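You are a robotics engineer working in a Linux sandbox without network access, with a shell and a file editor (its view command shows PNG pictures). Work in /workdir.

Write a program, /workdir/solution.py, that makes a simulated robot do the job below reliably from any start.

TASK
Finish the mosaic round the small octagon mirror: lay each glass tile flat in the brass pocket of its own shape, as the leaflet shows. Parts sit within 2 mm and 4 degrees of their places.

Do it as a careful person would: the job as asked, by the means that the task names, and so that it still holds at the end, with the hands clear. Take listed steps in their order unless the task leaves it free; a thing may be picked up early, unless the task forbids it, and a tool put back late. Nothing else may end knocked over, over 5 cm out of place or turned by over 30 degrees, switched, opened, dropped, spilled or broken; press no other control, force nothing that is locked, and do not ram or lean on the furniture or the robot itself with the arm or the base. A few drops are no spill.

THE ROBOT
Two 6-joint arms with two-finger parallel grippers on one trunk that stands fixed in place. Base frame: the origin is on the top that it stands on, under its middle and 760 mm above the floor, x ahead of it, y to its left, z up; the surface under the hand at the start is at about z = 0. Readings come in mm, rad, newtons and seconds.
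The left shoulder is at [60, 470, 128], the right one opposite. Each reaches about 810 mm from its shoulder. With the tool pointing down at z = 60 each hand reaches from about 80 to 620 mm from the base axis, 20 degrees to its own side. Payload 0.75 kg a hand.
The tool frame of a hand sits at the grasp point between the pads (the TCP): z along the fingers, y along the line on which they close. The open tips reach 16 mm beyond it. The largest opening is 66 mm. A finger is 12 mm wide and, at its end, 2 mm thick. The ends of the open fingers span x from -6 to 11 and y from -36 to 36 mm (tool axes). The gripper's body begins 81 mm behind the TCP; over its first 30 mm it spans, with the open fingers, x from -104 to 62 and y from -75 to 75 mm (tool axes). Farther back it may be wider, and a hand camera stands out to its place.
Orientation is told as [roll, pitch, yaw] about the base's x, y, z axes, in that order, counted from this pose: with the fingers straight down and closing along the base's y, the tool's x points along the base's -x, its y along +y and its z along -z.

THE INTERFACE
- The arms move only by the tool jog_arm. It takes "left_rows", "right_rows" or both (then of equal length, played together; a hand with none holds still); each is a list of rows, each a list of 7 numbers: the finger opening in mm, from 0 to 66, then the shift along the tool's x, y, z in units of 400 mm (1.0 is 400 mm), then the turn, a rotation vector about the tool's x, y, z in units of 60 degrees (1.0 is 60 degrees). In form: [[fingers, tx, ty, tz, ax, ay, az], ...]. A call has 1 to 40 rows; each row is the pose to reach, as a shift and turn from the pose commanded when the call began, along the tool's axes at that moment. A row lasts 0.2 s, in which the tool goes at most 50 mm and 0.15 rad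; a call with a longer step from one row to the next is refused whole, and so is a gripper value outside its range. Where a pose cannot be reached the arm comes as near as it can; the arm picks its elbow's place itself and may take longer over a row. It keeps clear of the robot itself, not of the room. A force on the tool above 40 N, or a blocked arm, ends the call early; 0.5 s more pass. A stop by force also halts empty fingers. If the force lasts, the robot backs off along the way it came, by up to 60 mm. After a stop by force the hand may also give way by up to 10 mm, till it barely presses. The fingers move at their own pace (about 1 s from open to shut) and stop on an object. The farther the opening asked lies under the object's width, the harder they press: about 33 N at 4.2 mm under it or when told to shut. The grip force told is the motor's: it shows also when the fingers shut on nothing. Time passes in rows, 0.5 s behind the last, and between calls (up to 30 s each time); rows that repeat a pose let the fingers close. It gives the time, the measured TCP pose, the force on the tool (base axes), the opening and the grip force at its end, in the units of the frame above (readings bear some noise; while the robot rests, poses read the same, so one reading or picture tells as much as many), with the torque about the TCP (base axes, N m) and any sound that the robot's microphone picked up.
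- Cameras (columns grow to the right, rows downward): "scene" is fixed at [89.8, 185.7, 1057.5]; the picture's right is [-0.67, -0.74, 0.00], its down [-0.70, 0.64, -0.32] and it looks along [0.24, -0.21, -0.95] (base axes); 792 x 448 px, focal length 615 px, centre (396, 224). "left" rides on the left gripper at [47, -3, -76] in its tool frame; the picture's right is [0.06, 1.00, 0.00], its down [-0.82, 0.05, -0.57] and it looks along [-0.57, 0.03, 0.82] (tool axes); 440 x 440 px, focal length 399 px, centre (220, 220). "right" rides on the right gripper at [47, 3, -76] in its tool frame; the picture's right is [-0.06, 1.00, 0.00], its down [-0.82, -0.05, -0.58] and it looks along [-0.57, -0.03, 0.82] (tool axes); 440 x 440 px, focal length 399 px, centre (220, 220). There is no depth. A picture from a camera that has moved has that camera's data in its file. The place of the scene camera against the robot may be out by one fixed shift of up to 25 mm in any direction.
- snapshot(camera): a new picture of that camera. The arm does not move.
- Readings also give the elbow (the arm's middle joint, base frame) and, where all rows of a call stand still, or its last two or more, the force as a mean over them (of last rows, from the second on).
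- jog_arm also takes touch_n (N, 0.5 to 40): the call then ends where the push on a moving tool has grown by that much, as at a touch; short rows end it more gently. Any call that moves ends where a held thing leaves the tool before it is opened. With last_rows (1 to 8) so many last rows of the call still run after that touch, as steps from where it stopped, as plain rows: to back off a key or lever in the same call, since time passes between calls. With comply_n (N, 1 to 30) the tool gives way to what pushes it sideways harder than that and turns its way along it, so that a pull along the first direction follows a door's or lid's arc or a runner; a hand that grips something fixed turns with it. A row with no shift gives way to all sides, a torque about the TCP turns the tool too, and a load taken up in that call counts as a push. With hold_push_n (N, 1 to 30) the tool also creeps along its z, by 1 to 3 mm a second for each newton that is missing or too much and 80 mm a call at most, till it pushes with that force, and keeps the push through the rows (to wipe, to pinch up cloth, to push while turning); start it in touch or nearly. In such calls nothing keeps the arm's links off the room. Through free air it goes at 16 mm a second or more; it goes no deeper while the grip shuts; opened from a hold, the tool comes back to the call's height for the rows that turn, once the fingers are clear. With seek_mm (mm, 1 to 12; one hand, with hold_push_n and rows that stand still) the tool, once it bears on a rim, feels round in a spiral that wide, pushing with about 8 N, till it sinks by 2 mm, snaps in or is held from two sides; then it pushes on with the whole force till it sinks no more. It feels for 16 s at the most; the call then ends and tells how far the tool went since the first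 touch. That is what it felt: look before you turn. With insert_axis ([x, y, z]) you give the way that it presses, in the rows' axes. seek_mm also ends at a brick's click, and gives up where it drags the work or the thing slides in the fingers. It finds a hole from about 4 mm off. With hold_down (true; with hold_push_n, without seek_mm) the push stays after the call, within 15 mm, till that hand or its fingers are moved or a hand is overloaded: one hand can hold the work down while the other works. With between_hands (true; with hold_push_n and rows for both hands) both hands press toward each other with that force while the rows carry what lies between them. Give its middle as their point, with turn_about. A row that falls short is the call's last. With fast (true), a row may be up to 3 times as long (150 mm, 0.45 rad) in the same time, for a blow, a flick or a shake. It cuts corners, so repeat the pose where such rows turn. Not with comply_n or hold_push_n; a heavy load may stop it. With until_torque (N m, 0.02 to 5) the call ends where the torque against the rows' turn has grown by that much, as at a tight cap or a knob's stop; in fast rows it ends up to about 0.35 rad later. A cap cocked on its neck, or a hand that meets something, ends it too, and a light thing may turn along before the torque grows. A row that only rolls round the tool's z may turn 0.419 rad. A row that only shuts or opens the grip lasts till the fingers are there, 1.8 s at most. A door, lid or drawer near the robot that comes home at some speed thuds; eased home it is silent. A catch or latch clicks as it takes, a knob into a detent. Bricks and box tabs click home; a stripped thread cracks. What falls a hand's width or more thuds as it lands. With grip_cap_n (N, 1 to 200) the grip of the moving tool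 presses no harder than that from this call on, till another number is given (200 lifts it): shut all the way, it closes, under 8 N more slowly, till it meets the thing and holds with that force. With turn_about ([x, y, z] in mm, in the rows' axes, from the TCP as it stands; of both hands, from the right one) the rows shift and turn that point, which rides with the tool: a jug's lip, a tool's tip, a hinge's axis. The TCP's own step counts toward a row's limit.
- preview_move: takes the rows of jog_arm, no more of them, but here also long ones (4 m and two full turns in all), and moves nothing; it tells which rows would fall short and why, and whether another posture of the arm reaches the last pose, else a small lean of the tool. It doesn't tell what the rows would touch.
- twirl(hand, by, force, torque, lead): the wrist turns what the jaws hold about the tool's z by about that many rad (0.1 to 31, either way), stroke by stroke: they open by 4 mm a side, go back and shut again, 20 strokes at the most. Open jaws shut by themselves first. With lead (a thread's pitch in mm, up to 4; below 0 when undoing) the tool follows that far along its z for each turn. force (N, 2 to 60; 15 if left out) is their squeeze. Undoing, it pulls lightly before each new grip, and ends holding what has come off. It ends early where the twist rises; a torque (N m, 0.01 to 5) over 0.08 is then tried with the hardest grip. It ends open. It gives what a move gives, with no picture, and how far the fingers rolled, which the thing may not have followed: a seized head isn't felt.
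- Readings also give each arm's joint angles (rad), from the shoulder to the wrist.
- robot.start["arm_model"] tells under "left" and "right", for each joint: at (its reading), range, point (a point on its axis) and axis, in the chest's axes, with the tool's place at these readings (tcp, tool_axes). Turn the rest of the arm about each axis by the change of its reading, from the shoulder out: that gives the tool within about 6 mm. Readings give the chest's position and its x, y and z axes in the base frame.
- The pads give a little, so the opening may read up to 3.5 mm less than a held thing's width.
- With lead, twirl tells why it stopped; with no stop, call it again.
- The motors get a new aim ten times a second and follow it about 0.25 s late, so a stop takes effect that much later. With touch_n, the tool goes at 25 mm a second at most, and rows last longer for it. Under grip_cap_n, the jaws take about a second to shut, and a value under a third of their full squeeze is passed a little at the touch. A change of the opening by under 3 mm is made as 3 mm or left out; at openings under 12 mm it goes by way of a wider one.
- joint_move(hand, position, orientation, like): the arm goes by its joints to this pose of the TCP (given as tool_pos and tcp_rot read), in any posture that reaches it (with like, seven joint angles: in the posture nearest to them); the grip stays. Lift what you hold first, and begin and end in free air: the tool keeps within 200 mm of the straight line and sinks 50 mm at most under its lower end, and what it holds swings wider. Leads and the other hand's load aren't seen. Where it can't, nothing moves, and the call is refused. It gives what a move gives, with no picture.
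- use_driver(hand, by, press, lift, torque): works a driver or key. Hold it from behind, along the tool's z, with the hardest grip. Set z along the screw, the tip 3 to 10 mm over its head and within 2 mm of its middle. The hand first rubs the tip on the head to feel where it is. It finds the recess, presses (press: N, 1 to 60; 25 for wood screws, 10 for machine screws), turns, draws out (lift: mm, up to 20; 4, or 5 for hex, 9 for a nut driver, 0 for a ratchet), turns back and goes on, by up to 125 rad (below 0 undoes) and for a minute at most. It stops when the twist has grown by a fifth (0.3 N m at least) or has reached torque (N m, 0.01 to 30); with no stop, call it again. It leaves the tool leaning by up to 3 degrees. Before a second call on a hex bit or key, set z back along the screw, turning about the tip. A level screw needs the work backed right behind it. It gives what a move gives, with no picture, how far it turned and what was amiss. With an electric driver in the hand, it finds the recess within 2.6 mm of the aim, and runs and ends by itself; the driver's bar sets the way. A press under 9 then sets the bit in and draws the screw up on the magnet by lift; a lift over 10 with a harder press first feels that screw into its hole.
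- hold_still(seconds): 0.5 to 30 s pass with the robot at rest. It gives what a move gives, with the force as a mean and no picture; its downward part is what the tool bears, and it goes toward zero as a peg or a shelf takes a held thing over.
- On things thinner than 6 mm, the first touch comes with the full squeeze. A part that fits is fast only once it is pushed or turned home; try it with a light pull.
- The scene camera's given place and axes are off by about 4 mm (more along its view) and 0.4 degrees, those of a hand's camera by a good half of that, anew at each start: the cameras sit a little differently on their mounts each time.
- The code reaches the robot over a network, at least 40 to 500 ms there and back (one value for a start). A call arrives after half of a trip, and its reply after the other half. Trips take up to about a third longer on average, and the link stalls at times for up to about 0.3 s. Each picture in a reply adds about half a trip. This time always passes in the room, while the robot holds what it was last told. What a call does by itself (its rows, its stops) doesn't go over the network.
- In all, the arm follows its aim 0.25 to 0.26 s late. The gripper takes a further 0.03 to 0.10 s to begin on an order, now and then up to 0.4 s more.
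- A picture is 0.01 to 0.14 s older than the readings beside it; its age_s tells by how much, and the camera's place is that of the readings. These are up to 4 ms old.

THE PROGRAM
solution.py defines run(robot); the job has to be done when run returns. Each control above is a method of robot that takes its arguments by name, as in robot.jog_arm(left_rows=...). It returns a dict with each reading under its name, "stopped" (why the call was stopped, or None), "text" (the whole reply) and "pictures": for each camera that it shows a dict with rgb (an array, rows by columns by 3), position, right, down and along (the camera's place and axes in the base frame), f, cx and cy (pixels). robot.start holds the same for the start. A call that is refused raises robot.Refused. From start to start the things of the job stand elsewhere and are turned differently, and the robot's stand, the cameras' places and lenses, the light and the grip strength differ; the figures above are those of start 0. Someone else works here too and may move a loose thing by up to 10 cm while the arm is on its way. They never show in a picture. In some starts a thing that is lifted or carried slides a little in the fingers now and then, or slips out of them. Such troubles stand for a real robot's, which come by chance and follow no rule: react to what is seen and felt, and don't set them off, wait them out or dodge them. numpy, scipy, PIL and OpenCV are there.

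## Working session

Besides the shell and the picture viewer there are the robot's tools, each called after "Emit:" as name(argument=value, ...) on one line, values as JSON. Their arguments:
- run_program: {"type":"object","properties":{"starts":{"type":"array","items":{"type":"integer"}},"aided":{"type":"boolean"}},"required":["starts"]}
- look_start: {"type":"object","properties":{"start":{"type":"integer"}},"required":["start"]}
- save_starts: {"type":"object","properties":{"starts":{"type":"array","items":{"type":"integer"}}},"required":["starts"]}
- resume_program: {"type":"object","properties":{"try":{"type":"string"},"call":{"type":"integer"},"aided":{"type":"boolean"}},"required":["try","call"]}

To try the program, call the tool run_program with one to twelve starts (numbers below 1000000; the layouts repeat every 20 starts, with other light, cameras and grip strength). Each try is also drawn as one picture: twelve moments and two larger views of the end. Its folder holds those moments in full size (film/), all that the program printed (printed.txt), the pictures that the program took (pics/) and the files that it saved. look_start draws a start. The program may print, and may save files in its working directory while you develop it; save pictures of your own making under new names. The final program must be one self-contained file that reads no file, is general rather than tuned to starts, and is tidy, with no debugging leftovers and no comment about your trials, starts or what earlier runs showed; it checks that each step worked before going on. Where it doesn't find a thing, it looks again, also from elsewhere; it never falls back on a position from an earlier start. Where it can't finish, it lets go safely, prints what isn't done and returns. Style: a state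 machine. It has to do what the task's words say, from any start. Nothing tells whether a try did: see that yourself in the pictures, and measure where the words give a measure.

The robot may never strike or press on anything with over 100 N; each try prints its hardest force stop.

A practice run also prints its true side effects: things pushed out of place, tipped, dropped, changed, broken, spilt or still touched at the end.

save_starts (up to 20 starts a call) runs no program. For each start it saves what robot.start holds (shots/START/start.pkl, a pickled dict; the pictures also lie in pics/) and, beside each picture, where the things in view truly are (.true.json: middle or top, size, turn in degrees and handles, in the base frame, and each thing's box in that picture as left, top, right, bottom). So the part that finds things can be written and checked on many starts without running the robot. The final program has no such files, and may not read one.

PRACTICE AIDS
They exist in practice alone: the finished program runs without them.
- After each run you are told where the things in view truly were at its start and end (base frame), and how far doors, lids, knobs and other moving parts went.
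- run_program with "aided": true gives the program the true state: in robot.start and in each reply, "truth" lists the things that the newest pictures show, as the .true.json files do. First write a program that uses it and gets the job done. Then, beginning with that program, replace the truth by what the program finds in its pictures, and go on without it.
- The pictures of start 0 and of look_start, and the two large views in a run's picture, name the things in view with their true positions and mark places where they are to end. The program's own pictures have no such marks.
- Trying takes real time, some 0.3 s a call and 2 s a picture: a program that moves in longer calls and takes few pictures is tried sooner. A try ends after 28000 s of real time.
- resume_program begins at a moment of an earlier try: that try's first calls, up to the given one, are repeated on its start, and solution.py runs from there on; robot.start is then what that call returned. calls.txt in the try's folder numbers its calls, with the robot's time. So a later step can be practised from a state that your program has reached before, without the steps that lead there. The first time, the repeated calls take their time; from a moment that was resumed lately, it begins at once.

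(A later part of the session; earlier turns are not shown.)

```bash
cd /workdir && cat src/g_job.py
```

```text
# ---------------------------------------------------------------- the state machine

# Points of the table that each hand looks at, with y counted towards its own side.
SWEEP = ((480, 440), (480, 290), (480, 140), (470, 0), (320, 0), (150, 0),
         (160, 150), (320, 150), (320, 290), (180, 300), (300, 440))
# Views of the frame for calibration: yaw from the arm's line, distance, pitch.
CALIBRATION = ((-130, 210, 0), (-85, 240, 28), (-40, 200, 0), (0, 260, 15),
               (40, 190, 28), (85, 240, 0), (130, 200, 15))
SURE = 0.7
MAX_SURVEYS = 3
MAX_ATTEMPTS = 9
CORNERS_PER_GRASP = 3
MAX_REFINDS = 6
MAX_REVIEWS = 3


class State(enum.Enum):
    """Each state is carried out by the method of Job that has its name."""
    SURVEY = enum.auto()
    CALIBRATE = enum.auto()
    CHOOSE = enum.auto()
    LOCATE = enum.auto()
    SEARCH = enum.auto()
    GRASP = enum.auto()
    LIFT = enum.auto()
    RELAY = enum.auto()
    ALIGN = enum.auto()
    INSERT = enum.auto()
    INSPECT = enum.auto()
    RECOVER = enum.auto()
    REFIND = enum.auto()
    REVIEW = enum.auto()
    FINISH = enum.auto()


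class Job:
    """The job's states. One arm works at a time while the other stays parked."""

    def __init__(self, robot):
        self.arms = [Arm(robot, side) for side in ("left", "right")]
        self.tiles = [Tile(number) for step in LEAFLET_STEPS for number in step]
        self.room = Room(self.arms, self.tiles)
        self.arm = self.arms[-1]
        self.tile = None
        self.hold = None
        self.origin = None
        self.views = []
        self.surveys = 0
        self.refinds = 0
        self.reviews = 0

    def run(self):
        state = State.SURVEY
        while state is not State.FINISH:
            try:
                state = getattr(self, state.name.lower())()
            except Interrupted as trouble:
                print(f"Stopped in {state.name}: {trouble}")
                state = State.RECOVER
        self.finish()

    # ------------------------------------------------------------ moving and looking

    def lifted(self, tool):
        """This pose, raised till the fingers and their load are above everything."""
        points = hand_points(tool, self.arm.width)
        if self.hold is not None:
            points = np.concatenate([points, apply(tool @ self.hold, self.tile.corners)])
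        ceiling = self.room.ceiling(without=None if self.hold is None else self.tile)
        return raised(tool, max(ceiling - points[:, 2].min(), 0))

    def travel(self, goal):
        """Go up, over and down to a pose."""
        arm = self.arm
        start, end = self.lifted(arm.tool), self.lifted(goal)
        if start[2, 3] > arm.tool[2, 3] + 3:
            arm.move(start, shift=15)
        arm.renew_aim()
        arm.follow([self.lifted(tool) for tool in self.room.route(arm, arm.tool, end)], learning=0.1)
        if end[2, 3] > goal[2, 3] + 3:
            arm.move(goal, shift=12)

    def park(self):
        self.travel(pose([HOME_AHEAD, 0.8 * self.arm.shoulder[1], 170]) @ DOWNWARD)

    def use(self, arm):
        if arm is not self.arm:
            self.park()
            self.arm = arm

    def use_nearest(self, point):
        self.use(min(self.arms, key=lambda arm: norm(arm.shoulder - point) - 60 * (arm is self.arm)))

    def stage(self, stage):
        """The tool's pose at a stage of the present insertion."""
        return self.room.seat(self.tile) @ leaning(self.tile, self.tile.ways[-1], *stage) @ inv(self.hold)

    def let_go(self):
        """Open the fingers a little and draw them up off the tile."""
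        self.tile.pose = self.arm.tool @ self.hold
        self.hold = None
        self.arm.release()
        self.arm.move(raised(self.arm.tool, HOVER), shift=10)

    def put_down(self, place):
        self.travel(self.lifted(place @ inv(self.hold)))
        self.check_hold()
        self.arm.move(place @ inv(self.hold), shift=7)
        self.let_go()

    def look_at(self, point, distance, yaw=None, pitch=15 * DEG):
        """A list with a view of the point, or an empty one if the hand cannot get one."""
        tool = self.room.viewpoint(self.arm, point, distance, yaw, pitch)
        if tool is None:
            return []
        if self.hold is None:
            self.arm.opening = OPEN
        self.travel(tool)
        return [self.arm.look()]

    def look_round(self, point, distance, turns, pitch):
        """Views of a point from several sides, in degrees from the hand's present yaw."""
        self.use_nearest(point)
        yaw = yaw_of(self.arm.tool @ DOWNWARD)
        outward = np.arctan2(*(point - self.arm.shoulder)[1::-1])
        way = 1 if wrapped(outward - yaw) > 0 else -1
        return [view for turn in turns
                for view in self.look_at(point, distance, yaw + way * turn * DEG, pitch * DEG)]

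    def sweep(self, distance):
        """Views of the whole work place."""
        views = []
        for arm in self.arms:
            self.use(arm)
            for x, y in SWEEP:
                point = np.array([x, y * np.sign(arm.shoulder[1]), BOARD_HEIGHT + THICKNESS])
                views += self.look_at(point, distance)
        return views

    def spot(self, tile, views):
        """Update a tile's pose from the views; false if they do not show it."""
        twins = [(other, place) for other, place in self.room.placings(without=tile)
                 if other.colour == tile.colour and other.seated]
        fit = find_tile(tile, views, twins)
        if fit.share > SURE:
            tile.pose = fit.pose
        return fit.share > SURE

    def spot_loose_tiles(self, views):
        for tile in self.tiles:
            if not tile.seated and not self.spot(tile, views):
                tile.pose = None

    def weigh_frame(self, views):
        """Fit the frame near its known pose; gives the pose, the hits and the edges in view."""
        return fit_frame(views, self.room.frame, (2, 2, 0.02, 0.01, 0.01, 1), (10, 6, 3, 2.5),
                         self.room.placings())

    def track_frame(self, views):
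        """Update the frame's pose from the views; false if they do not bear it out."""
        place, hits, edges = self.weigh_frame(views)
        found = hits > max(15, 0.5 * edges)
        if found:
            self.room.set_frame(place)
        return found

    def check_hold(self):
        """Measure the tile in the hand; gives the view, or None if it is not as expected."""
        view = self.arm.look()
        fit = fit_in_hand(self.tile, view, self.hold)
        if fit.share > 0.5:
            self.hold = fit.pose
        self.tile.pose = view.tool @ self.hold
        return view if fit.share > 0.5 and self.arm.grips_tile else None

    def is_seated(self, tile, views):
        return flatness(tile, views, self.room.seat(tile)) > 0.55

    # ------------------------------------------------------------ the states

    def survey(self):
        """Look over the work place and find the frame."""
        self.surveys += 1
        if self.surveys > MAX_SURVEYS:
            print("The mirror could not be found and measured.")
            return State.FINISH
        self.views = self.sweep(280 + 20 * self.surveys)
        spotted = [(*spot_frame(view, np.arange(0, 360, 3) * DEG), view) for view in self.views]
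        for _, guess, view in sorted(spotted, key=lambda entry: -entry[0])[:6]:
            if (place := measure_frame(view, guess)) is not None:
                self.room.set_frame(place)
                return State.CALIBRATE
        return State.SURVEY

    def calibrate(self):
        """Calibrate both arms on the frame, then map the room and the tiles."""
        room, sightings = self.room, []
        yaws = yaw_of(room.frame) + np.arange(-14, 15, 2) * DEG
        for arm in reversed(self.arms):
            self.use(arm)
            outward = np.arctan2(*(room.frame[:3, 3] - arm.shoulder)[1::-1])
            for turn, distance, pitch in CALIBRATION:
                for view in self.look_at(room.frame[:3, 3], distance, outward + turn * DEG, pitch * DEG):
                    place = measure_frame(view, spot_frame(view, yaws, (0.94, 1, 1.06))[1])
                    if place is not None:
                        sightings.append((view, inv(view.camera) @ place))
            if sum(view.arm is arm for view, _ in sightings) < 5:
                return State.SURVEY
        frame, error = calibrate(self.arms, sightings)
        room.set_frame(frame)
        self.views += [view for view, _ in sightings]
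        for view in self.views:
            view.locate()
        for arm in self.arms:
            arm.board_colour = board_colour([view for view in self.views if view.arm is arm], frame)
        if error > 1.0 or not room.map_out(self.views):
            return State.SURVEY
        self.spot_loose_tiles(self.views[:-len(sightings)])
        return State.CHOOSE

    def choose(self):
        """Take the first tile in the leaflet's order that is still to be laid."""
        for self.tile in self.tiles:
            if not self.tile.seated and self.tile.attempts < MAX_ATTEMPTS:
                self.tile.attempts += 1
                return State.SEARCH if self.tile.pose is None else State.LOCATE
        return State.REVIEW

    def locate(self):
        """Measure the tile from two sides, or else look for it round its last place."""
        tile = self.tile
        point = np.r_[tile.pose[:2, 3], min(tile.pose[2, 3], BOARD_HEIGHT + FRAME_HEIGHT + THICKNESS)]
        if self.spot(tile, self.look_round(point, 210, (0, 80), 5)):
            beside, above = misplacement(tile, tile.pose, self.room.seat(tile))
            return State.INSPECT if beside < 1.8 and above < 1.5 else State.GRASP
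        if self.spot(tile, self.look_round(point, 330, (0, 70, 140), 22)):
            return State.CHOOSE
        return State.SEARCH

    def search(self):
        """Look over the whole work place for a tile that is missing."""
        self.spot_loose_tiles(self.sweep(250 + 10 * self.tile.attempts))
        if self.tile.pose is None:
            self.tile.attempts += 3
        return State.CHOOSE

    def grasp(self):
        """Go over the tile, see that it is still there, and close the fingers on it."""
        tile = self.tile
        plan = plan_grasp(self.room, self.arms, tile)
        if plan is None:
            tile.attempts += 3
            return State.CHOOSE
        self.use(plan.arm)
        arm, above = self.arm, pose(tile.pose[:3, 2] * 18)
        arm.opening = plan.opening
        self.travel(above @ plan.tool)
        fit = fit_tile(tile, [Appearance(arm.look(), tile.colour)], tile.pose,
                       near(tile.pose, (2, 2, 0.3, 0.3, 0.3, 2)), (14, 8, 4, 3, 2.5))
        if fit.share < 0.55:
            return State.CHOOSE
        tool = fit.pose @ inv(tile.pose) @ plan.tool
        tile.pose = self.origin = fit.pose
        arm.settle(above @ tool, 2.0)
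        arm.move(tool, shift=8)
        arm.settle(tool, 1.2)
        miss = (inv(arm.tool) @ tool)[:3, 3]
        if (abs(miss) < (4, 6, 3.5)).all():
            arm.grip(SHUT)
        if not arm.grips_tile or abs(arm.width - plan.width) > 4:
            return State.RECOVER
        self.hold = pose(miss * (1, 0, 1)) @ plan.hold
        return State.LIFT

    def lift(self):
        """Lift the tile, measure it in the hand, and see whether this hand can lay it."""
        self.arm.move(self.lifted(self.arm.tool), shift=12)
        seat, heights = self.room.seat(self.tile), self.room.heights(without=self.tile)
        if (self.check_hold() and self.tile.attempts <= MAX_ATTEMPTS
                and laying_cost(self.room, heights, self.arm, seat, self.hold, self.arm.width) < np.inf):
            return State.ALIGN
        return State.RELAY if self.arm.grips_tile else State.RECOVER

    def relay(self):
        """Put the tile down where it can be taken again with the other hand or another grip."""
        place = plan_relay(self.room, self.arms, self.arm, self.tile, self.hold)
        self.put_down(self.origin if place is None else place)
        return State.CHOOSE

    def align(self):
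        """Carry the tile over its pocket; see that it is still held and the frame still there."""
        self.tile.ways.append(plan_insertion(self.room, self.arm, self.tile, self.hold))
        self.travel(self.lifted(self.stage(OVER_RIM)))
        view = self.check_hold()
        if view is None:
            return State.RECOVER
        _, hits, edges = self.weigh_frame([view])
        if edges > 20 and hits < 0.2 * edges:
            self.put_down(self.origin)
            return State.REFIND
        self.track_frame([view])
        self.arm.move(self.stage(OVER_RIM), shift=6, learning=0.3)
        self.check_hold()
        self.arm.settle(self.stage(OVER_RIM), 2.0)
        return State.INSERT

    def insert(self):
        """Dip a corner to the pocket's floor, ease off, slide it home and lay the tile flat."""
        arm, tile = self.arm, self.tile
        arm.follow(arm.line(self.stage(OVER_RIM), self.stage(CORNER_IN), 4))
        floor = (arm.tool - self.stage(CORNER_IN))[2, 3] + CORNER_IN[-1]
        stops = [raised(self.stage(stage), min(floor, 2)) for stage in HOMING]
        arm.follow([tool for leg in zip(stops, stops[1:]) for tool in arm.line(*leg, 1.5, 1.5 * DEG)])
        self.check_hold()
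        _, above = misplacement(tile, tile.pose, self.room.seat(tile))
        if (above > 2.8 or (arm.tool - stops[-1])[2, 3] > 2.5) and len(tile.ways) % CORNERS_PER_GRASP:
            return State.ALIGN
        self.let_go()
        return State.INSPECT

    def inspect(self):
        """See from three sides whether the tile lies flat in its pocket."""
        tile = self.tile
        views = self.look_round(self.room.seat(tile)[:3, 3], 170, (0, 75, 150), 0)
        if not self.track_frame(views):
            return State.REFIND
        tile.seated = self.is_seated(tile, views)
        tile.pose = self.room.seat(tile)
        return State.CHOOSE

    def recover(self):
        """After a stop or a failed grip, go on with the tile or let go and look for it anew."""
        arm = self.arm
        if self.tile is None:
            return State.SURVEY
        self.tile.attempts += 1
        if self.tile.attempts > 2 * MAX_ATTEMPTS:
            return State.FINISH
        if self.hold is not None:
            arm.grip(SHUT)
            if arm.grips_tile:
                return State.LIFT
            self.tile.pose, self.hold = arm.tool @ self.hold, None
        else:
            arm.release()
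        arm.move(self.lifted(raised(arm.tool, HOVER)), shift=10)
        return State.CHOOSE

    def refind(self):
        """Find the frame anew; the seated tiles' colours tell which way round it lies."""
        self.refinds += 1
        room, last = self.room, self.room.frame
        views = self.look_round(last[:3, 3], 340, (0, 60, 120), 15)
        options = []
        for view, side in itertools.product(views, range(8)):
            room.set_frame(spot_frame(view, (45 * side + np.arange(0, 45, 3)) * DEG)[1])
            place, hits, edges = self.weigh_frame(views)
            shares = [flatness(tile, views, place @ tile.seat) for tile in self.tiles if tile.seated]
            options.append((hits / (edges + 40) + sum(shares), place))
        room.set_frame(max(options, key=lambda option: option[0], default=(0, last))[1])
        if not self.track_frame(views):
            room.set_frame(last)
        return State.CHOOSE if self.refinds < MAX_REFINDS else State.FINISH

    def review(self):
        """Look at the whole mosaic again, and go back to any tile that is out of place."""
        self.reviews += 1
        views = self.look_round(self.room.frame[:3, 3], 290, (0, 50, 100, 150), 5)
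        if not self.track_frame(views):
            return State.REFIND
        loose = [tile for tile in self.tiles if tile.seated and not self.is_seated(tile, views)]
        for tile in loose:
            tile.seated = False
        return State.CHOOSE if loose and self.reviews < MAX_REVIEWS else State.FINISH

    def finish(self):
        """Put down what is held, park the hands and tell how it went."""
        try:
            if self.hold is not None:
                self.relay()
            self.park()
        except Interrupted as trouble:
            print(f"The {self.arm.side} hand could not be parked: {trouble}")
        missing = [tile.name for tile in self.tiles if not tile.seated]
        print(f"Not laid: {', '.join(missing)}." if missing else "All tiles lie in their pockets.")


def run(robot):
    Job(robot).run()
```

```bash
cd /workdir && cat src/a_base.py src/b_arm.py
```

```text
"""Lay the glass tiles into the brass pockets round the octagon mirror.

The hand cameras find the brass frame, which also serves to calibrate both arms.
A state machine then takes the tiles in the leaflet's order: find, grasp, measure
in the hand, carry, insert, inspect. Lengths are mm, angles rad, and
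poses are 4 x 4 matrices in the base frame unless said otherwise.
"""
import enum
import itertools
from dataclasses import dataclass

import cv2
import numpy as np
from numpy.linalg import inv, norm
from scipy.optimize import least_squares
from scipy.spatial.transform import Rotation

# ---------------------------------------------------------------- geometry

X, Y, Z = np.eye(3)
DEG = np.pi / 180


def pose(position=(0, 0, 0), turn=(0, 0, 0)):
    """The pose with this position and rotation vector."""
    matrix = np.eye(4)
    matrix[:3, :3] = cv2.Rodrigues(np.array(turn, float))[0]
    matrix[:3, 3] = position
    return matrix


def turned(turn, about=(0, 0, 0)):
    """The motion that turns by a rotation vector about a point."""
    return pose(about, turn) @ pose(np.negative(about))


def parts(matrix):
    """A pose's position and rotation vector as six numbers."""
    return np.r_[matrix[:3, 3], Rotation.from_matrix(matrix[:3, :3]).as_rotvec()]


def apply(matrix, points):
    return np.asarray(points) @ matrix[:3, :3].T + matrix[:3, 3]


def raised(matrix, height):
    return pose(Z * height) @ matrix


def unit(vectors):
    return vectors / np.maximum(norm(vectors, axis=-1, keepdims=True), 1e-9)


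def heading(angle):
    return np.array([np.cos(angle), np.sin(angle), 0])


def yaw_of(matrix):
    return np.arctan2(matrix[1, 0] - matrix[0, 1], matrix[0, 0] + matrix[1, 1])


def tilt_of(matrix):
    return np.arccos(np.clip(abs(matrix[2, 2]), 0, 1))


def wrapped(angle):
    return (angle + np.pi) % (2 * np.pi) - np.pi


# ---------------------------------------------------------------- the kit
# The frame's own axes: origin in its middle on top of the brass, x to the hanger.

INNER_RIM = (55.0, 58.0)
OUTER_RIM = (102.0, 106.0)
FRAME_APOTHEM = 112.0
HANGER = (120, 0, -6)
FRAME_HEIGHT = 18.5
BOARD_HEIGHT = 9.0
POCKET_DEPTH = 4.5
DIVIDER_WIDTH = 3.0
PLAY = 0.7
THICKNESS = 13.0
BEVEL = 0.6
PAD_WIDTH = 11.0

# Bearings at which each divider meets the middle of the inner and of the outer rim.
DIVIDERS = DEG * np.array([
    (7.59, 14.14), (44.24, 37.81), (75.63, 82.13), (103.03, 101.93),
    (141.74, 148.17), (173.26, 169.97), (191.90, 195.09), (232.40, 225.85),
    (261.70, 268.16), (306.26, 300.87), (327.86, 330.04), (367.59, 374.14)])
COLOURS = ("purple", "white", "green", "blue", "yellow", "purple",
           "teal", "green", "blue", "yellow", "teal")
LEAFLET_STEPS = ((8, 9, 10), (0, 1, 2), (3, 4, 5), (7, 6))


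def side_at(bearing):
    """The number of the octagon's side that lies at this bearing."""
    return round(bearing / (45 * DEG))


def on_octagon(bearing, apothem):
    return heading(bearing) * apothem / np.cos(bearing - side_at(bearing) * 45 * DEG)


def octagon(apothem, first=0, last=8):
    """An octagon's corners between two of its sides, anticlockwise."""
    return [on_octagon((side + 0.5) * 45 * DEG, apothem) for side in range(first, last)]


def pocket_rim(number, rim, inset):
    """A pocket's corners along the inner (0) or outer (1) rim, anticlockwise."""
    apothem = (INNER_RIM[1] + inset, OUTER_RIM[0] - inset)[rim]
    ends, sides = [], []
    for bearings, sign in ((DIVIDERS[number], 1), (DIVIDERS[number + 1], -1)):
        foot = on_octagon(bearings[0], np.mean(INNER_RIM))
        along = unit(on_octagon(bearings[1], np.mean(OUTER_RIM)) - foot)
        foot = foot + sign * (DIVIDER_WIDTH / 2 + inset) * np.cross(Z, along)
        sides.append(side_at(bearings[rim]))
        outward = heading(sides[-1] * 45 * DEG)
        ends.append(foot + along * (apothem - foot @ outward) / (along @ outward))
    return [ends[0], *octagon(apothem, *sides), ends[1]]


def pocket_outline(number, inset=0.0):
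    return np.array(pocket_rim(number, 1, inset) + pocket_rim(number, 0, inset)[::-1])


def edges_of(outline):
    return np.stack([outline, np.roll(outline, -1, axis=0)], axis=1)


def cut_up(edges, length, margin):
    """Cut edges into pieces of about this length, leaving out their ends."""
    pieces = []
    for start, end in edges:
        size = norm(end - start)
        count = max(1, round((size - 2 * margin) / length))
        stops = start + np.linspace(margin, size - margin, count + 1)[:, None] * unit(end - start)
        pieces += zip(stops[:-1], stops[1:])
    return np.array(pieces)


# Seen from above, the brass lies to the left of each of these pieces.
BRASS_EDGES = cut_up(np.concatenate(
    [edges_of(pocket_outline(number)[::-1]) for number in range(len(COLOURS))]
    + [edges_of(np.array(octagon(OUTER_RIM[1])))]), 5.0, 1.5)


def pinch(rim):
    """Where pads at x = 0 that close along y stop on an outline; None if they would turn it."""
    x, y, _ = rim[abs(rim[:, 0]) < PAD_WIDTH / 2].T
    if len(x) == 0:
        return None
    flat, opposite = x[y > y.max() - 0.05], x[y < y.min() + 0.05]
    facing = min(opposite.max() - flat.min(), flat.max() - opposite.min()) > 0.5
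    return (round(y.min(), 2), round(y.max(), 2)) if facing else None


@dataclass
class Grip:
    """A site midway between the pads, the width there, and how far the pads may miss it."""
    site: np.ndarray
    width: float
    leeway: float


class Tile:
    """A tile's shape (origin in the middle of its top) and what is known of it."""

    def __init__(self, number):
        self.number = number
        self.colour = COLOURS[number]
        self.name = f"{self.colour} tile {number + 1}"
        outline = pocket_outline(number, PLAY)
        moments = cv2.moments(outline[:, :2].astype(np.float32))
        middle = np.array([moments["m10"], moments["m01"], 0]) / moments["m00"]
        self.seat = pose(middle + Z * (THICKNESS - POCKET_DEPTH))
        self.top = outline - middle
        self.corners = np.concatenate([self.top, self.top - Z * THICKNESS])
        self.pieces = cut_up(edges_of(self.top - Z * BEVEL), 4.0, 1.0)
        self.grips = list(self.firm_grips())
        self.pose = None
        self.seated = False
        self.attempts = 0
        self.ways = []

    def firm_grips(self):
        """Grips with one pad flat on an outer edge, each as central as its leeway allows."""
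        rim = cut_up(edges_of(self.top), 0.25, 0)[:, 0]
        for side in sorted({side_at(bearing) for bearing in DIVIDERS[self.number:self.number + 2, 1]}):
            axes = turned(Z * (45 * side - 90) * DEG)
            pinches = {x: pinch(apply(inv(axes), rim) - X * x) for x in np.arange(-35, 35, 0.5)}
            for stops, group in itertools.groupby(pinches, pinches.get):
                places = list(group)
                leeway = min(np.ptp(places) / 2, 6)
                if stops and leeway >= 2:
                    x = np.clip(0, places[0] + leeway, places[-1] - leeway)
                    yield Grip(axes @ pose([x, np.mean(stops), 0]), np.ptp(stops), leeway)


# ---------------------------------------------------------------- the arms

DOWNWARD = turned(Y * np.pi)
FINGERTIPS = np.array([2.5, 0.0, 16.0])
OPEN = 66.0
SHUT = 0.0
RELEASE = 8.0
ROW_SHIFT = 30.0
ROW_TURN = 0.125


def sag(joints):
    """How far the arm's weight draws each joint from its aim."""
    return np.array([0, 0.009 + 0.016 * np.sin(joints[1] + 0.2), 0.009, -0.007 * np.sin(joints[3]), 0, 0])


def friction(joints):
    """How far each joint stops short of its aim."""
    return np.array([0.002, 0.007 + 0.012 * np.sin(joints[1] + 0.2), 0.008, 0.004, 0.004, 0.003])


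class Interrupted(Exception):
    """A move did not run to its end."""


class Arm:
    """Moves one arm to true poses, making up for joint offsets, sag and friction."""

    def __init__(self, robot, side):
        self.robot, self.side = robot, side
        model = robot.start["arm_model"][side]
        _, shoulder, _, elbow, _, wrist, _ = np.array(model["point"])
        self.sense = np.sign(model["axis"][0][2])
        self.shoulder = shoulder + robot.start["chest position"]
        self.upper, self.fore = norm(elbow - shoulder), norm(wrist - elbow)
        self.hand = norm(model["tcp"] - wrist)
        ahead = (elbow - shoulder) @ heading(self.sense * model["at"][0])
        self.crook = np.arctan2(ahead, (elbow - shoulder)[2]) - model["at"][1]
        self.offsets = np.zeros(6)
        self.footing = np.eye(4)
        self.trim = np.zeros((3, 6))
        self.opening = OPEN
        self.read(robot.start)
        self.told_mount = inv(self.told) @ camera_pose(robot.start["pictures"][side])
        self.mount = self.told_mount
        self.board_colour = np.full(3, 150.0)
        self.forget_aim()

    def forward(self, joints):
        """The tool's pose at these joint angles, as the robot itself reckons it."""
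        waist, shoulder, elbow, roll, pitch, twist = joints
        base = pose(self.shoulder, Z * self.sense * waist)
        upper = apply(turned(Y * (shoulder + self.crook)), Z * self.upper)
        return (base @ pose(upper, Y * (shoulder + elbow))
                @ pose(Z * self.fore, Z * self.sense * roll) @ turned(Y * pitch)
                @ pose(Z * self.hand, Z * self.sense * twist))

    def inverse(self, tool):
        """The joint angles for a pose of the tool; a stretched arm if it is too far."""
        wrist = apply(tool, -Z * self.hand) - self.shoulder
        waist = np.arctan2(wrist[1], wrist[0])
        cosine = (wrist @ wrist - self.upper ** 2 - self.fore ** 2) / (2 * self.upper * self.fore)
        bend = np.arccos(np.clip(cosine, -1, 1))
        lean = (np.arctan2(norm(wrist[:2]), wrist[2])
                - np.arctan2(self.fore * np.sin(bend), self.upper + self.fore * np.cos(bend)))
        rest = inv(turned(Z * waist) @ turned(Y * (lean + bend))) @ tool
        return np.array([self.sense * waist, lean - self.crook, bend + self.crook,
                         self.sense * np.arctan2(rest[1, 2], rest[0, 2]),
                         np.arccos(np.clip(rest[2, 2], -1, 1)),
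                         self.sense * np.arctan2(rest[2, 1], -rest[2, 0])])

    def true_pose(self, joints):
        return self.footing @ self.forward(joints + self.offsets)

    def joints_for(self, tool):
        return self.inverse(inv(self.footing) @ tool) - self.offsets

    def spare(self, tool):
        """How many rad the joints have to spare at a pose; below zero it is out of reach."""
        _, _, elbow, roll, pitch, twist = self.joints_for(tool)
        return min(elbow - 0.44, 2.85 - elbow, 1.3 - abs(roll), pitch - 0.3,
                   2.1 - pitch, 2.95 - abs(twist))

    def read(self, reply):
        turn = Rotation.from_euler("xyz", reply[f"{self.side}_tcp_rot"]).as_rotvec()
        self.told = pose(reply[f"{self.side}_tool_pos"], turn) @ DOWNWARD
        self.width = reply[f"{self.side}_grip_width"]

    @property
    def joints(self):
        return self.inverse(self.told)

    @property
    def tool(self):
        return self.true_pose(self.joints)

    @property
    def grips_tile(self):
        return self.opening == SHUT and self.width > 2 * THICKNESS

    def look(self):
        picture = self.robot.snapshot(camera=self.side)["pictures"][self.side]
        self.told = camera_pose(picture) @ inv(self.told_mount)
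        return View(self, picture)

    def forget_aim(self):
        """Take the measured pose for the commanded one, as the robot does at a stop."""
        self.aim = self.told
        self.aim_known = False

    def renew_aim(self):
        """In free air, command the present pose outright, so that the aim is known."""
        if self.aim_known:
            return
        self.aim = self.forward(self.joints - sag(self.joints))
        angles = Rotation.from_matrix((self.aim @ DOWNWARD)[:3, :3]).as_euler("xyz")
        try:
            self.read(self.robot.joint_move(
                hand=self.side, position=self.aim[:3, 3].tolist(), orientation=angles.tolist(),
                like=np.insert(self.inverse(self.aim), 2, 0).tolist()))
            self.aim_known = True
        except self.robot.Refused:
            self.forget_aim()

    def jog(self, steps):
        """Play motions from the commanded pose as the rows of one call."""
        scale = np.repeat([400, 60 * DEG], 3)
        rows = [[float(self.opening), *(parts(step) / scale).tolist()] for step in steps]
        try:
            reply = self.robot.jog_arm(**{f"{self.side}_rows": rows})
        except self.robot.Refused as refusal:
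            raise Interrupted(str(refusal)) from refusal
        self.read(reply)
        self.aim = self.aim @ steps[-1]
        trouble = reply["stopped"] or next(
            (key for key in reply if key.startswith(f"{self.side} hand")), None)
        if trouble:
            self.forget_aim()
            raise Interrupted(trouble)

    def grip(self, opening):
        self.opening = opening
        self.jog([np.eye(4)] * 2)

    def release(self):
        """Open the fingers just enough to free what is between them."""
        self.grip(min(self.width + RELEASE, OPEN))

    def line(self, start, goal, shift=ROW_SHIFT, turn=ROW_TURN):
        """Poses along a straight way that eases to its end and keeps the wrist in range."""
        first, last = self.joints_for(start), self.joints_for(goal)
        between = [self.forward(joints) for joints in np.linspace(first, last, 9)]
        turning = 8 * max(norm(parts(inv(a) @ b)[3:]) for a, b in zip(between, between[1:]))
        count = int(max(norm((goal - start)[:3, 3]) / shift, turning / turn)) + 1
        poses = []
        for share in np.r_[np.arange(0.7, count), count] / count:
            tool = self.true_pose(first + share * (last - first))
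            tool[:3, 3] = (start + share * (goal - start))[:3, 3]
            poses.append(tool)
        return poses

    def follow(self, poses, learning=0.0):
        """Go through the poses, aiming ahead in each joint by its friction.

        The share of the final error that is given by learning goes into later aims.
        """
        last, way, aims = self.joints, np.zeros(6, int), [self.aim]
        for tool in poses:
            joints = self.joints_for(tool)
            moves = abs(joints - last) > 0.001
            way = np.where(moves, np.sign(joints - last), way).astype(int)
            last = np.where(moves, joints, last)
            lead = friction(joints) * way - sag(joints) + self.trim[way, range(6)]
            aim = self.forward(joints + lead)
            step = parts(inv(aims[-1]) @ aim)
            count = int(max(norm(step[:3]) / 48, norm(step[3:]) / 0.147)) + 1
            aims += [aims[-1] @ pose(*np.split(step * (i + 1) / count, 2)) for i in range(count)]
        aims = aims[1:] + aims[-1:]
        while aims:
            steps = [inv(self.aim) @ aim for aim in aims[:40]]
            steps = list(itertools.takewhile(lambda step: norm(parts(step)[3:]) < 2.9, steps))
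            self.jog(steps)
            aims = aims[len(steps):]
        miss = np.clip(self.joints_for(poses[-1]) - self.joints, -0.008, 0.008)
        self.trim[way, range(6)] += learning * miss * abs(way)
        self.trim = np.clip(self.trim, -0.012, 0.012)

    def move(self, goal, shift, learning=0.1):
        """Go straight through free air, so many mm to a row."""
        self.follow(self.line(self.tool, goal, shift), learning)

    def settle(self, goal, tolerance):
        """Correct the remaining error, a few times at the most."""
        for _ in range(3):
            if norm((self.tool - goal)[:3, 3]) < tolerance:
                break
            self.follow([goal], learning=0.4)
```

```bash
cd /workdir && cat src/c_view.py src/d_tiles.py
```

```text
# ---------------------------------------------------------------- pictures

# A finger's corners in the tool's axes, with y counted from its pad.
FINGER = np.array([(8.2, 1.6, 16.7), (7.3, -0.2, 15.2), (-1.4, 0, 15.9), (-22.5, 5.9, -43),
                   (18, 26, -35), (-22.5, 45, -50)])
FINGER_OUTLINE = FINGER[[[4, 0], [1, 2], [2, 3]]]


def camera_pose(picture):
    axes = np.transpose([picture["right"], picture["down"], picture["along"]])
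    return pose(picture["position"], Rotation.from_matrix(axes).as_rotvec())


def disc(radius):
    return cv2.getStructuringElement(cv2.MORPH_ELLIPSE, (2 * radius + 1,) * 2)


def sample(image, pixels):
    """The image's values at sub-pixel places."""
    grid = pixels.reshape(len(pixels), -1, 2).astype(np.float32)
    values = cv2.remap(image, grid, None, cv2.INTER_LINEAR, borderMode=cv2.BORDER_REPLICATE)
    return values.reshape(pixels.shape[:-1] + image.shape[2:])


class View:
    """A hand camera's picture, with the state of the arm when it was taken."""

    def __init__(self, arm, picture):
        self.arm = arm
        self.rgb = np.ascontiguousarray(picture["rgb"], np.uint8)
        self.focal = picture["f"]
        self.centre = np.array([picture["cx"], picture["cy"]]) - 0.5
        self.size = np.array(self.rgb.shape[1::-1])
        self.joints = arm.joints
        self.width = arm.width
        self.locate()

    def locate(self):
        """Work out the camera's pose and the fingers' mask by the present calibration."""
        self.tool = self.arm.true_pose(self.joints)
        self.camera = self.tool @ self.arm.mount
        mask = self.blank()
        for side in (-1, 1):
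            corners = apply(self.tool, (FINGER + Y * self.width / 2) * (1, side, 1))
            cv2.fillConvexPoly(mask, cv2.convexHull(self.project(corners).astype(np.int32)), 1)
        self.fingers = cv2.dilate(mask, disc(6 if self.arm.offsets.any() else 14))

    def blank(self):
        return np.zeros(self.rgb.shape[:2], np.uint8)

    def balanced(self):
        """The picture in units of the board's colour."""
        return (self.rgb / self.arm.board_colour).astype(np.float32)

    def project(self, points):
        local = (points - self.camera[:3, 3]) @ self.camera[:3, :3]
        return local[..., :2] / np.maximum(local[..., 2:], 5) * self.focal + self.centre

    def point_at(self, pixels, height):
        """Where the rays through these pixels meet a level plane."""
        rays = ((pixels - self.centre) / self.focal) @ self.camera[:3, :2].T + self.camera[:3, 2]
        drop = (height - self.camera[2, 3]) / np.minimum(rays[..., 2:], -0.05)
        return self.camera[:3, 3] + rays * drop

    def holds(self, pixels):
        return ((pixels > 3) & (pixels < self.size - 4)).all(axis=-1)

    def shows(self, pixels, hidden=None):
        """Which pixels lie in the picture and are not hidden."""
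        mask = self.fingers if hidden is None else self.fingers | hidden
        column, row = np.moveaxis(np.clip(pixels, 0, self.size - 1).astype(int), -1, 0)
        return self.holds(pixels) & (mask[row, column] == 0)

    def sees(self, points):
        """Which points are in view; the fingers never hide what lies between them."""
        pixels = self.project(points)
        between = abs(apply(inv(self.tool), points)[..., 1]) < self.width / 2 + 2
        return self.shows(pixels) | between & self.holds(pixels)

    def cover(self, placings, margin=0):
        """The mask of what these (tile, pose) pairs cover."""
        mask = self.blank()
        for tile, place in placings:
            top, foot = np.split(self.project(apply(place, tile.corners)).round().astype(np.int32), 2)
            for face in (top, *np.concatenate([edges_of(top), edges_of(foot)[:, ::-1]], axis=1)):
                cv2.fillPoly(mask, [face], 1)
        return cv2.dilate(mask, disc(margin))

    def scan(self, image, pieces, reach):
        """Sample the image across projected edge pieces.

        Gives the pieces' middles and normals, the offsets tried, and for each of these
        the image's values to the left and to the right.
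        """
        start, end = np.moveaxis(self.project(pieces), 1, 0)
        normals = unit(end - start)[:, ::-1] * (1, -1)
        offsets = np.arange(-reach - 1.5, reach + 1.6, 0.5)
        along = start[:, None] + np.linspace(0, 1, 7)[:, None] * (end - start)[:, None]
        grid = along[:, :, None] + offsets[:, None] * normals[:, None, None]
        profiles = sample(image, grid).mean(axis=1)
        return (start + end) / 2, normals, offsets[2:-2], profiles[:, 4:], profiles[:, :-4]


@dataclass
class Matches:
    """Points on a thing's edges (its own axes) and the lines where a view shows them."""
    view: View
    points: np.ndarray
    pixels: np.ndarray
    normals: np.ndarray
    weights: np.ndarray

    def misses(self, place):
        seen = self.view.project(apply(place, self.points))
        return ((seen - self.pixels) * self.normals).sum(axis=1)

    def hits(self, place, tolerance):
        """How many of the points are borne out by the picture."""
        return (self.weights * (abs(self.misses(place)) < tolerance)).sum()


def best_peaks(strength, offsets, merit=1.0):
    """Each row's best peak, nearer ones being preferred: its offset and height."""
    middle = strength[:, 1:-1]
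    peaks = (strength * merit)[:, 1:-1] * ((middle >= strength[:, :-2]) & (middle >= strength[:, 2:]))
    index = (peaks * np.exp(-(offsets[1:-1] / offsets[-1]) ** 2)).argmax(axis=1)
    rows = np.arange(len(strength))
    before, peak, after = (strength[rows, index + i] for i in range(3))
    fine = np.clip((before - after) / np.minimum(2 * (before + after) - 4 * peak, -1e-6), -1, 1)
    return offsets[index + 1] + fine * (offsets[1] - offsets[0]), peaks[rows, index]


def slopes(function, place):
    """A function's value at a pose, and its slopes for small motions of that pose."""
    value = function(place)
    nudged = [function(place @ pose(step[:3], step[3:])) for step in np.eye(6) * 1e-4]
    return value, (np.array(nudged) - value).T / 1e-4


def adjust(place, matches, tolerance, doubt):
    """Fit a pose to matches, robustly; doubt(pose) gives prior residuals in sigmas."""
    weights = np.concatenate([match.weights for match in matches]) / (0.5 * tolerance) ** 2
    for _ in range(2):
        miss, slope = slopes(lambda p: np.concatenate([m.misses(p) for m in matches]), place)
        prior, prior_slope = slopes(doubt, place)
        weighted = slope.T * weights / (1 + (miss / tolerance) ** 2) ** 2
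        step = -np.linalg.solve(weighted @ slope + prior_slope.T @ prior_slope,
                                weighted @ miss + prior_slope.T @ prior)
        place = place @ pose(step[:3], step[3:])
    return place


def near(expected, sigmas):
    """A prior that holds a pose near this one: three sigmas in mm, three in degrees."""
    back, scale = inv(expected), np.multiply(sigmas, [1, 1, 1, DEG, DEG, DEG])
    return lambda place: parts(back @ place) / scale


# ---------------------------------------------------------------- seeing the frame


def brass_image(view):
    """An image in which brass is bright, whether it glares or lies in shadow."""
    red, _, blue = cv2.split(view.rgb.astype(np.float32))
    return np.sqrt(np.maximum(red - 0.5 * np.minimum(blue, 100), 0) + 10)


def match_frame(view, image, place, reach, hidden=None):
    pieces = BRASS_EDGES[view.shows(view.project(apply(place, BRASS_EDGES)), hidden).all(axis=1)]
    if len(pieces) < 12:
        return None
    middles, normals, offsets, left, right = view.scan(image, apply(place, pieces), reach)
    offset, height = best_peaks(np.maximum(left - right, 0), offsets)
    return Matches(view, pieces.mean(axis=1), middles + normals * offset[:, None], normals,
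                   np.clip(2 * height - 0.6, 0, 1))


def fit_frame(views, guess, sigmas, reaches, placings=()):
    """Fit the brass edges that no tile hides; gives the pose, the hits and the edges in view."""
    layers = [(view, brass_image(view), view.cover(placings, 3)) for view in views]
    place = guess
    for reach in reaches:
        matches = [match for view, image, hidden in layers
                   if (match := match_frame(view, image, place, reach, hidden))]
        if not matches:
            return guess, 0, 0
        place = adjust(place, matches, reach / 2.5, near(guess, sigmas))
    return place, sum(m.hits(place, 1.2) for m in matches), sum(len(m.points) for m in matches)


def spot_frame(view, yaws, scales=(1.0,)):
    """Search a view for the pattern of brass strips; gives a score and a rough pose."""
    cell, cells, stamp = 3.0, 170, 90
    middle = view.point_at(view.centre - (0, 30), BOARD_HEIGHT + FRAME_HEIGHT)
    spread = (np.arange(cells) - (cells - 1) / 2) * cell
    pixels = view.project(middle + spread[:, None] * X + spread[:, None, None] * Y)
    plan = sample(cv2.GaussianBlur(brass_image(view), (0, 0), 1.2), pixels)
    strips = np.minimum(cv2.morphologyEx(plan, cv2.MORPH_TOPHAT, disc(2)), 3)
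    strips = cv2.GaussianBlur(strips, (0, 0), 0.8) - cv2.GaussianBlur(strips, (0, 0), 3)
    strips *= view.shows(pixels)
    found = []
    for yaw, scale in itertools.product(yaws, scales):
        spots = apply(turned(Z * yaw), BRASS_EDGES.mean(axis=1)) * scale / cell + stamp / 2
        pattern = np.zeros((stamp, stamp), np.float32)
        np.add.at(pattern, (spots[:, 1].astype(int), spots[:, 0].astype(int)), 1)
        _, score, _, corner = cv2.minMaxLoc(cv2.matchTemplate(strips, pattern, cv2.TM_CCORR))
        centre = middle + np.r_[np.subtract(corner, (cells - stamp) / 2) * cell, 0]
        eye = view.camera[:3, 3]
        found.append((score, pose(eye + (centre - eye) / scale, Z * yaw)))
    return max(found, key=lambda entry: entry[0])


def measure_frame(view, guess):
    """The frame's pose by this view alone, or None if too few edges bear it out."""
    place, hits, edges = fit_frame([view], guess, (30, 30, 30, 8, 8, 8), (12, 10, 7, 5, 3, 2.5, 2.5))
    return place if hits > max(110, 0.55 * edges) else None


def board_colour(views, frame):
    """The colour in which these views show the board round the frame."""
    ring = apply(frame, [heading(angle) * (FRAME_APOTHEM + 28) - Z * FRAME_HEIGHT
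                         for angle in np.arange(0, 360, 3) * DEG])
    colours = [sample(view.rgb, view.project(ring))[view.shows(view.project(ring))] for view in views]
    return np.median(np.concatenate(colours), axis=0)


def mount_by_fingers(views):
    """The camera's place on the hand, from the fingers' outline in an arm's views."""
    view = views[0]
    image = -np.log(np.mean([other.rgb.mean(axis=2) for other in views], axis=0, dtype=np.float32) + 10)
    outline = FINGER_OUTLINE + Y * view.width / 2
    pieces = cut_up(np.concatenate([outline, outline[:, ::-1] * (1, -1, 1)]), 3.0, 1.0)
    tool = view.tool
    for reach in (20, 14, 8, 4, 3):
        shown = pieces[(view.project(apply(tool, pieces)) // view.size == 0).all(axis=(1, 2))]
        middles, normals, offsets, left, right = view.scan(image, apply(tool, shown), reach)
        offset, height = best_peaks(np.maximum(left - right, 0), offsets)
        matches = Matches(view, shown.mean(axis=1), middles + normals * offset[:, None], normals,
                          np.clip(5 * height, 0, 1))
        tool = adjust(tool, [matches], reach / 2, near(view.tool, (3, 3, 3, 0.05, 0.05, 0.05)))
    return inv(tool) @ view.camera


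def calibrate(arms, sightings):
    """Find each arm's joint offsets, camera mount and footing from views of the frame.

    A sighting is a view and the frame's pose in that camera's axes. Gives the frame's
    pose and the typical error that is left.
    """
    first, seen = sightings[0]
    rough = first.camera @ seen
    level = pose([*rough[:2, 3], BOARD_HEIGHT + FRAME_HEIGHT], Z * yaw_of(rough))
    tips = [apply(inv(mount_by_fingers([view for view, _ in sightings if view.arm is arm])), FINGERTIPS)
            for arm in arms]
    per_arm = np.r_[DEG * np.array([1.5, 0.5, 0.5, 4, 2, 3]),
                    2, 2, 2, [0.2 * DEG] * 3, 4, 4, 1, 0.4 * DEG, 0.4 * DEG, 0]
    sigmas = np.r_[50, 50, 0.3, 10 * DEG, np.tile(per_arm, len(arms))]
    noise = np.array([0.25, 0.25, 0.4, 0.15 * DEG, 0.15 * DEG, 0.1 * DEG])

    def unpack(unknowns):
        values = unknowns * sigmas
        for arm, own in zip(arms, np.split(values[4:], len(arms))):
            arm.offsets = own[:6]
            arm.mount = arm.told_mount @ pose(own[6:9], own[9:12])
            arm.footing = pose(own[12:15]) @ turned(own[15:], arm.shoulder)
        return level @ pose(values[:3], Z * values[3])

    def errors(unknowns):
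        back = inv(unpack(unknowns))
        return np.array([parts(back @ view.arm.true_pose(view.joints) @ view.arm.mount @ frame)
                         for view, frame in sightings])

    def residuals(unknowns):
        misses = (errors(unknowns) / noise).ravel()
        at_tips = [(apply(inv(arm.mount), FINGERTIPS) - tip) / 0.4 for arm, tip in zip(arms, tips)]
        misses = np.concatenate([misses, *at_tips])
        return np.r_[misses / (1 + (misses / 3) ** 2) ** 0.25, unknowns]

    best = least_squares(residuals, np.zeros(len(sigmas)), max_nfev=40).x
    return unpack(best), np.median(norm(errors(best)[:, :3], axis=1))


# ---------------------------------------------------------------- seeing the tiles

# Each colour's hue and its spread in degrees, and the saturation from which it counts.
HUES = {"yellow": (58, 22, 0.15), "green": (96, 25, 0.15), "teal": (185, 25, 0.22),
        "blue": (230, 20, 0.33), "purple": (267, 20, 0.22)}
BEVEL_ILLUSION = 0.015
LEVELS = (0.2, 0.3, 0.45, 0.65, 0.9)
BEARINGS = np.array([heading(angle)[:2] for angle in np.arange(0, 360, 10) * DEG])
ATTITUDES = np.array([
    (turned(lean) @ turned(Z * yaw * DEG))[:3, :3] for yaw in range(0, 360, 6)
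    for lean in [np.zeros(3)] + [heading(2 * np.pi * (i + 0.5) / count) * tilt * DEG
                                 for tilt, count in ((13, 6), (26, 10), (40, 14), (55, 16))
                                 for i in range(count)]])


class Appearance:
    """How much each pixel of a view looks like a tile of one colour, or like glare on it."""

    def __init__(self, view, colour):
        self.view = view
        image = view.balanced()
        smooth = cv2.GaussianBlur(image, (0, 0), 0.8) + 0.03
        clipped = view.rgb[..., 0] > 244
        smooth[clipped, 0] = smooth[clipped, :2].max(axis=1)
        hue, saturation, _ = cv2.split(cv2.cvtColor(smooth, cv2.COLOR_RGB2HSV))
        if colour in HUES:
            middle, spread, least = HUES[colour]
            self.tint = np.exp(-((hue - middle) / spread) ** 4) * np.clip(saturation / least - 0.5, 0, 1)
            red, green, blue = cv2.split(view.rgb.astype(np.float32))
            glare = np.maximum((np.minimum(red, blue) - 190) / 35, (np.minimum(red + 25, green) - 232) / 14)
            self.likeness = np.maximum(self.tint, glare.clip(0, 1))
        else:
            self.tint = self.likeness = image[..., 2] ** 2 / 4 * (saturation < 0.36)
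        grey = image.mean(axis=2, keepdims=True)
        self.layers = np.dstack([image - 0.6 * grey, self.likeness])

    def blobs(self, hidden):
        """The outlines of patches of this colour that lie mostly in the clear."""
        for image, level in [(self.tint, 0.55)] + [(self.likeness, level) for level in LEVELS]:
            mask = ((image > level) & ((self.view.fingers | hidden) == 0)).astype(np.uint8)
            mask = cv2.morphologyEx(cv2.medianBlur(mask, 5), cv2.MORPH_OPEN, disc(5))
            for contour in cv2.findContours(mask, cv2.RETR_LIST, cv2.CHAIN_APPROX_NONE)[0]:
                if not 700 < -cv2.contourArea(contour, oriented=True) < 50000:
                    continue
                tinted = self.tint[cv2.fillPoly(self.view.blank(), [contour], 1) > 0] > level
                outline = contour[:, 0].astype(float)
                beyond = outline + 3 * unit(outline - outline.mean(axis=0))
                if tinted.mean() > 0.15 and self.view.shows(beyond).mean() > 0.75:
                    yield outline

    def edges(self, tile, place, with_foot):
        """The visible pieces of a tile's edges, their worth, and which are on its outline."""
        view, top = self.view, tile.pieces
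        foot = top - Z * (THICKNESS - 2 * BEVEL)
        outward = unit(np.cross(top[:, 1] - top[:, 0], Z))
        facing = (unit(apply(inv(place), view.camera[:3, 3]) - top[:, 0]) * outward).sum(axis=1)
        side_worth = np.where(facing > 0.25, 0.4, 0.1) * (facing > 0.02)
        worth = np.r_[np.where(side_worth, side_worth, 1), side_worth * with_foot]
        outer = np.r_[side_worth == 0, side_worth > 0]
        pieces = np.concatenate([top, foot])
        shown = view.sees(apply(place, pieces)).all(axis=1) & (worth > 0)
        return pieces[shown], worth[shown], outer[shown]

    def match(self, tile, place, reach, with_foot):
        """Match a tile's edges; gives the matches and what they could weigh at best."""
        view = self.view
        pieces, worth, outer = self.edges(tile, place, with_foot)
        if len(pieces) < 12:
            return None
        middles, normals, offsets, inside, outside = view.scan(self.layers, apply(place, pieces), reach)
        usual = np.median(sample(self.likeness, view.project(apply(place, pieces[:, 0] * (0.7, 0.7, 0)))))
        within, beyond = (np.minimum(side[..., 3] / max(usual, 0.2), 1) for side in (inside, outside))
        merit = (0.03 + within) * (1 - 0.6 * beyond * outer[:, None])
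        contrast = np.sqrt(norm((inside - outside)[..., :3], axis=2))
        offset, height = best_peaks(np.maximum(contrast - 0.1, 0), offsets, merit)
        return Matches(view, pieces.mean(axis=1), middles + normals * offset[:, None], normals,
                       worth * np.clip(height / 0.12 - 0.2, 0, 1)), worth.sum()


def guess_poses(view, outline, tile):
    """Rough poses in which a tile would give this outline, each with its misfit."""
    rays = np.c_[(outline - view.centre) / view.focal, np.ones(len(outline))] @ view.camera[:3, :3].T
    ahead = unit(rays.mean(axis=0))
    across = unit(np.cross(view.camera[:3, 1], ahead))
    bearings = BEARINGS @ np.array([across, np.cross(ahead, across)])
    centring = BEARINGS @ np.linalg.pinv(BEARINGS)
    extent = ((rays / (rays @ ahead)[:, None]) @ bearings.T).max(axis=0)
    shape = extent - extent @ centring
    guesses = []
    for corners in (tile.top, tile.corners):
        extents = (bearings @ ATTITUDES @ corners.T).max(axis=2) - 0.4
        shapes = extents - extents @ centring
        distances = (shapes ** 2).sum(axis=1) / (shapes @ shape)
        shifts = (distances[:, None] * extent - extents) @ np.linalg.pinv(bearings, 1e-6).T
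        positions = view.camera[:3, 3] + distances[:, None] * ahead + shifts
        excess = positions[:, 2] - np.clip(positions[:, 2], THICKNESS, 50)
        misfits = ((distances[:, None] * shape - shapes).std(axis=1) + (excess / (0.1 * distances)) ** 2
                   + 0.8 * np.arccos(ATTITUDES[:, 2, 2].clip(0, 1)) + 9 * (ATTITUDES[:, :, 2] @ ahead > -0.3))
        positions -= np.outer(excess / ahead[2], ahead)
        guesses += [(misfits[i], i, positions[i]) for i in np.argsort(misfits)[:20] if misfits[i] < 2.5]
    return [(misfit, np.block([[ATTITUDES[i], position[:, None]], [0, 0, 0, 1]]))
            for misfit, i, position in guesses]


@dataclass
class Fit:
    """A tile's pose and the share of its edges that the pictures bear out."""
    pose: np.ndarray
    share: float


def fit_tile(tile, appearances, guess, doubt, reaches, with_foot=True):
    place = guess
    for reach in reaches:
        found = [entry for seen in appearances if (entry := seen.match(tile, place, reach, with_foot))]
        if not found:
            return Fit(guess, 0.0)
        matches, worths = zip(*found)
        place = adjust(place, matches, reach / 2.5, doubt)
    return Fit(place, sum(match.hits(place, 1.2) for match in matches) / (sum(worths) + 2))


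def best_fit(fits):
    return max(fits, key=lambda fit: fit.share, default=Fit(None, 0.0))


def alike(first, second, distance, angle):
    change = inv(first) @ second
    return norm(change[:3, 3]) < distance and np.trace(change) - 2 > 2 * np.cos(angle)


def find_tile(tile, views, twins=()):
    """Search the views for a tile, leaving out the known places of others of its colour."""
    appearances = [Appearance(view, tile.colour) for view in views]
    guesses = [guess for seen in appearances for outline in seen.blobs(seen.view.cover(twins))
               for guess in guess_poses(seen.view, outline, tile)]
    tried = [] if tile.pose is None else [tile.pose]
    for _, guess in sorted(guesses, key=lambda entry: entry[0]):
        if len(tried) < 16 and not any(alike(guess, other, 6, 20 * DEG) for other in tried):
            tried.append(guess)
    return best_fit(fit_tile(tile, appearances, guess, near(guess, (8, 8, 10, 12, 12, 10)),
                             (12, 8, 5, 3, 2.5)) for guess in tried)


def fit_in_hand(tile, view, hold):
    """Measure a held tile, which can slide and pitch between the pads; gives its hold.

    Its bevel does not show against the dark fingers, so it seems farther off than it is.
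    """
    farther = pose(BEVEL_ILLUSION * (hold - view.arm.mount)[:3, 3])
    to_pads = inv(hold) @ pose(FINGERTIPS)
    seen = [Appearance(view, tile.colour)]

    def attempt(slide, pitch, reaches):
        guess = view.tool @ farther @ pose(slide) @ turned(Y * pitch, FINGERTIPS) @ hold
        doubt = near(guess @ to_pads, (2, 0.8, 2, 0.6, 2, 0.8))
        return fit_tile(tile, seen, guess, lambda place: doubt(place @ to_pads), reaches)

    fit = attempt((0, 0, 0), 0, (12, 7, 4, 3, 2.5))
    for enough, swing in ((0.8, 16), (0.6, 48)):
        if fit.share < enough:
            other = best_fit(attempt((x, 0, z), pitch * DEG, (14, 8, 4, 3, 2.5)) for x, z, pitch
                             in itertools.product((-5, 0, 5), (0, 3), range(-swing, swing + 1, 8)))
            fit = other if other.share > fit.share + 0.08 else fit
    return Fit(inv(view.tool @ farther) @ fit.pose, fit.share)


def flatness(tile, views, seat):
    """How well the views bear out that a tile lies flat in its pocket, from 0 to 1.

    It counts against this if a raised or tilted tile would explain them much better.
    """
    seen = [Appearance(view, tile.colour) for view in views]
    flat = fit_tile(tile, seen, seat, near(seat, (0.5, 0.5, 0.03, 0.03, 0.03, 1)), (5, 3, 2.5), False)
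    free = fit_tile(tile, seen, raised(seat, 2), near(seat, (3, 3, 3, 4, 4, 3)), (12, 8, 5, 3, 2.5), False)
    return flat.share - max(free.share - flat.share - 0.15, 0)


def misplacement(tile, place, seat):
    """How far a tile's middle lies beside its seat, and its highest corner above it."""
    return norm((place - seat)[:2, 3]), (apply(place, tile.top) - apply(seat, tile.top))[:, 2].max()
```

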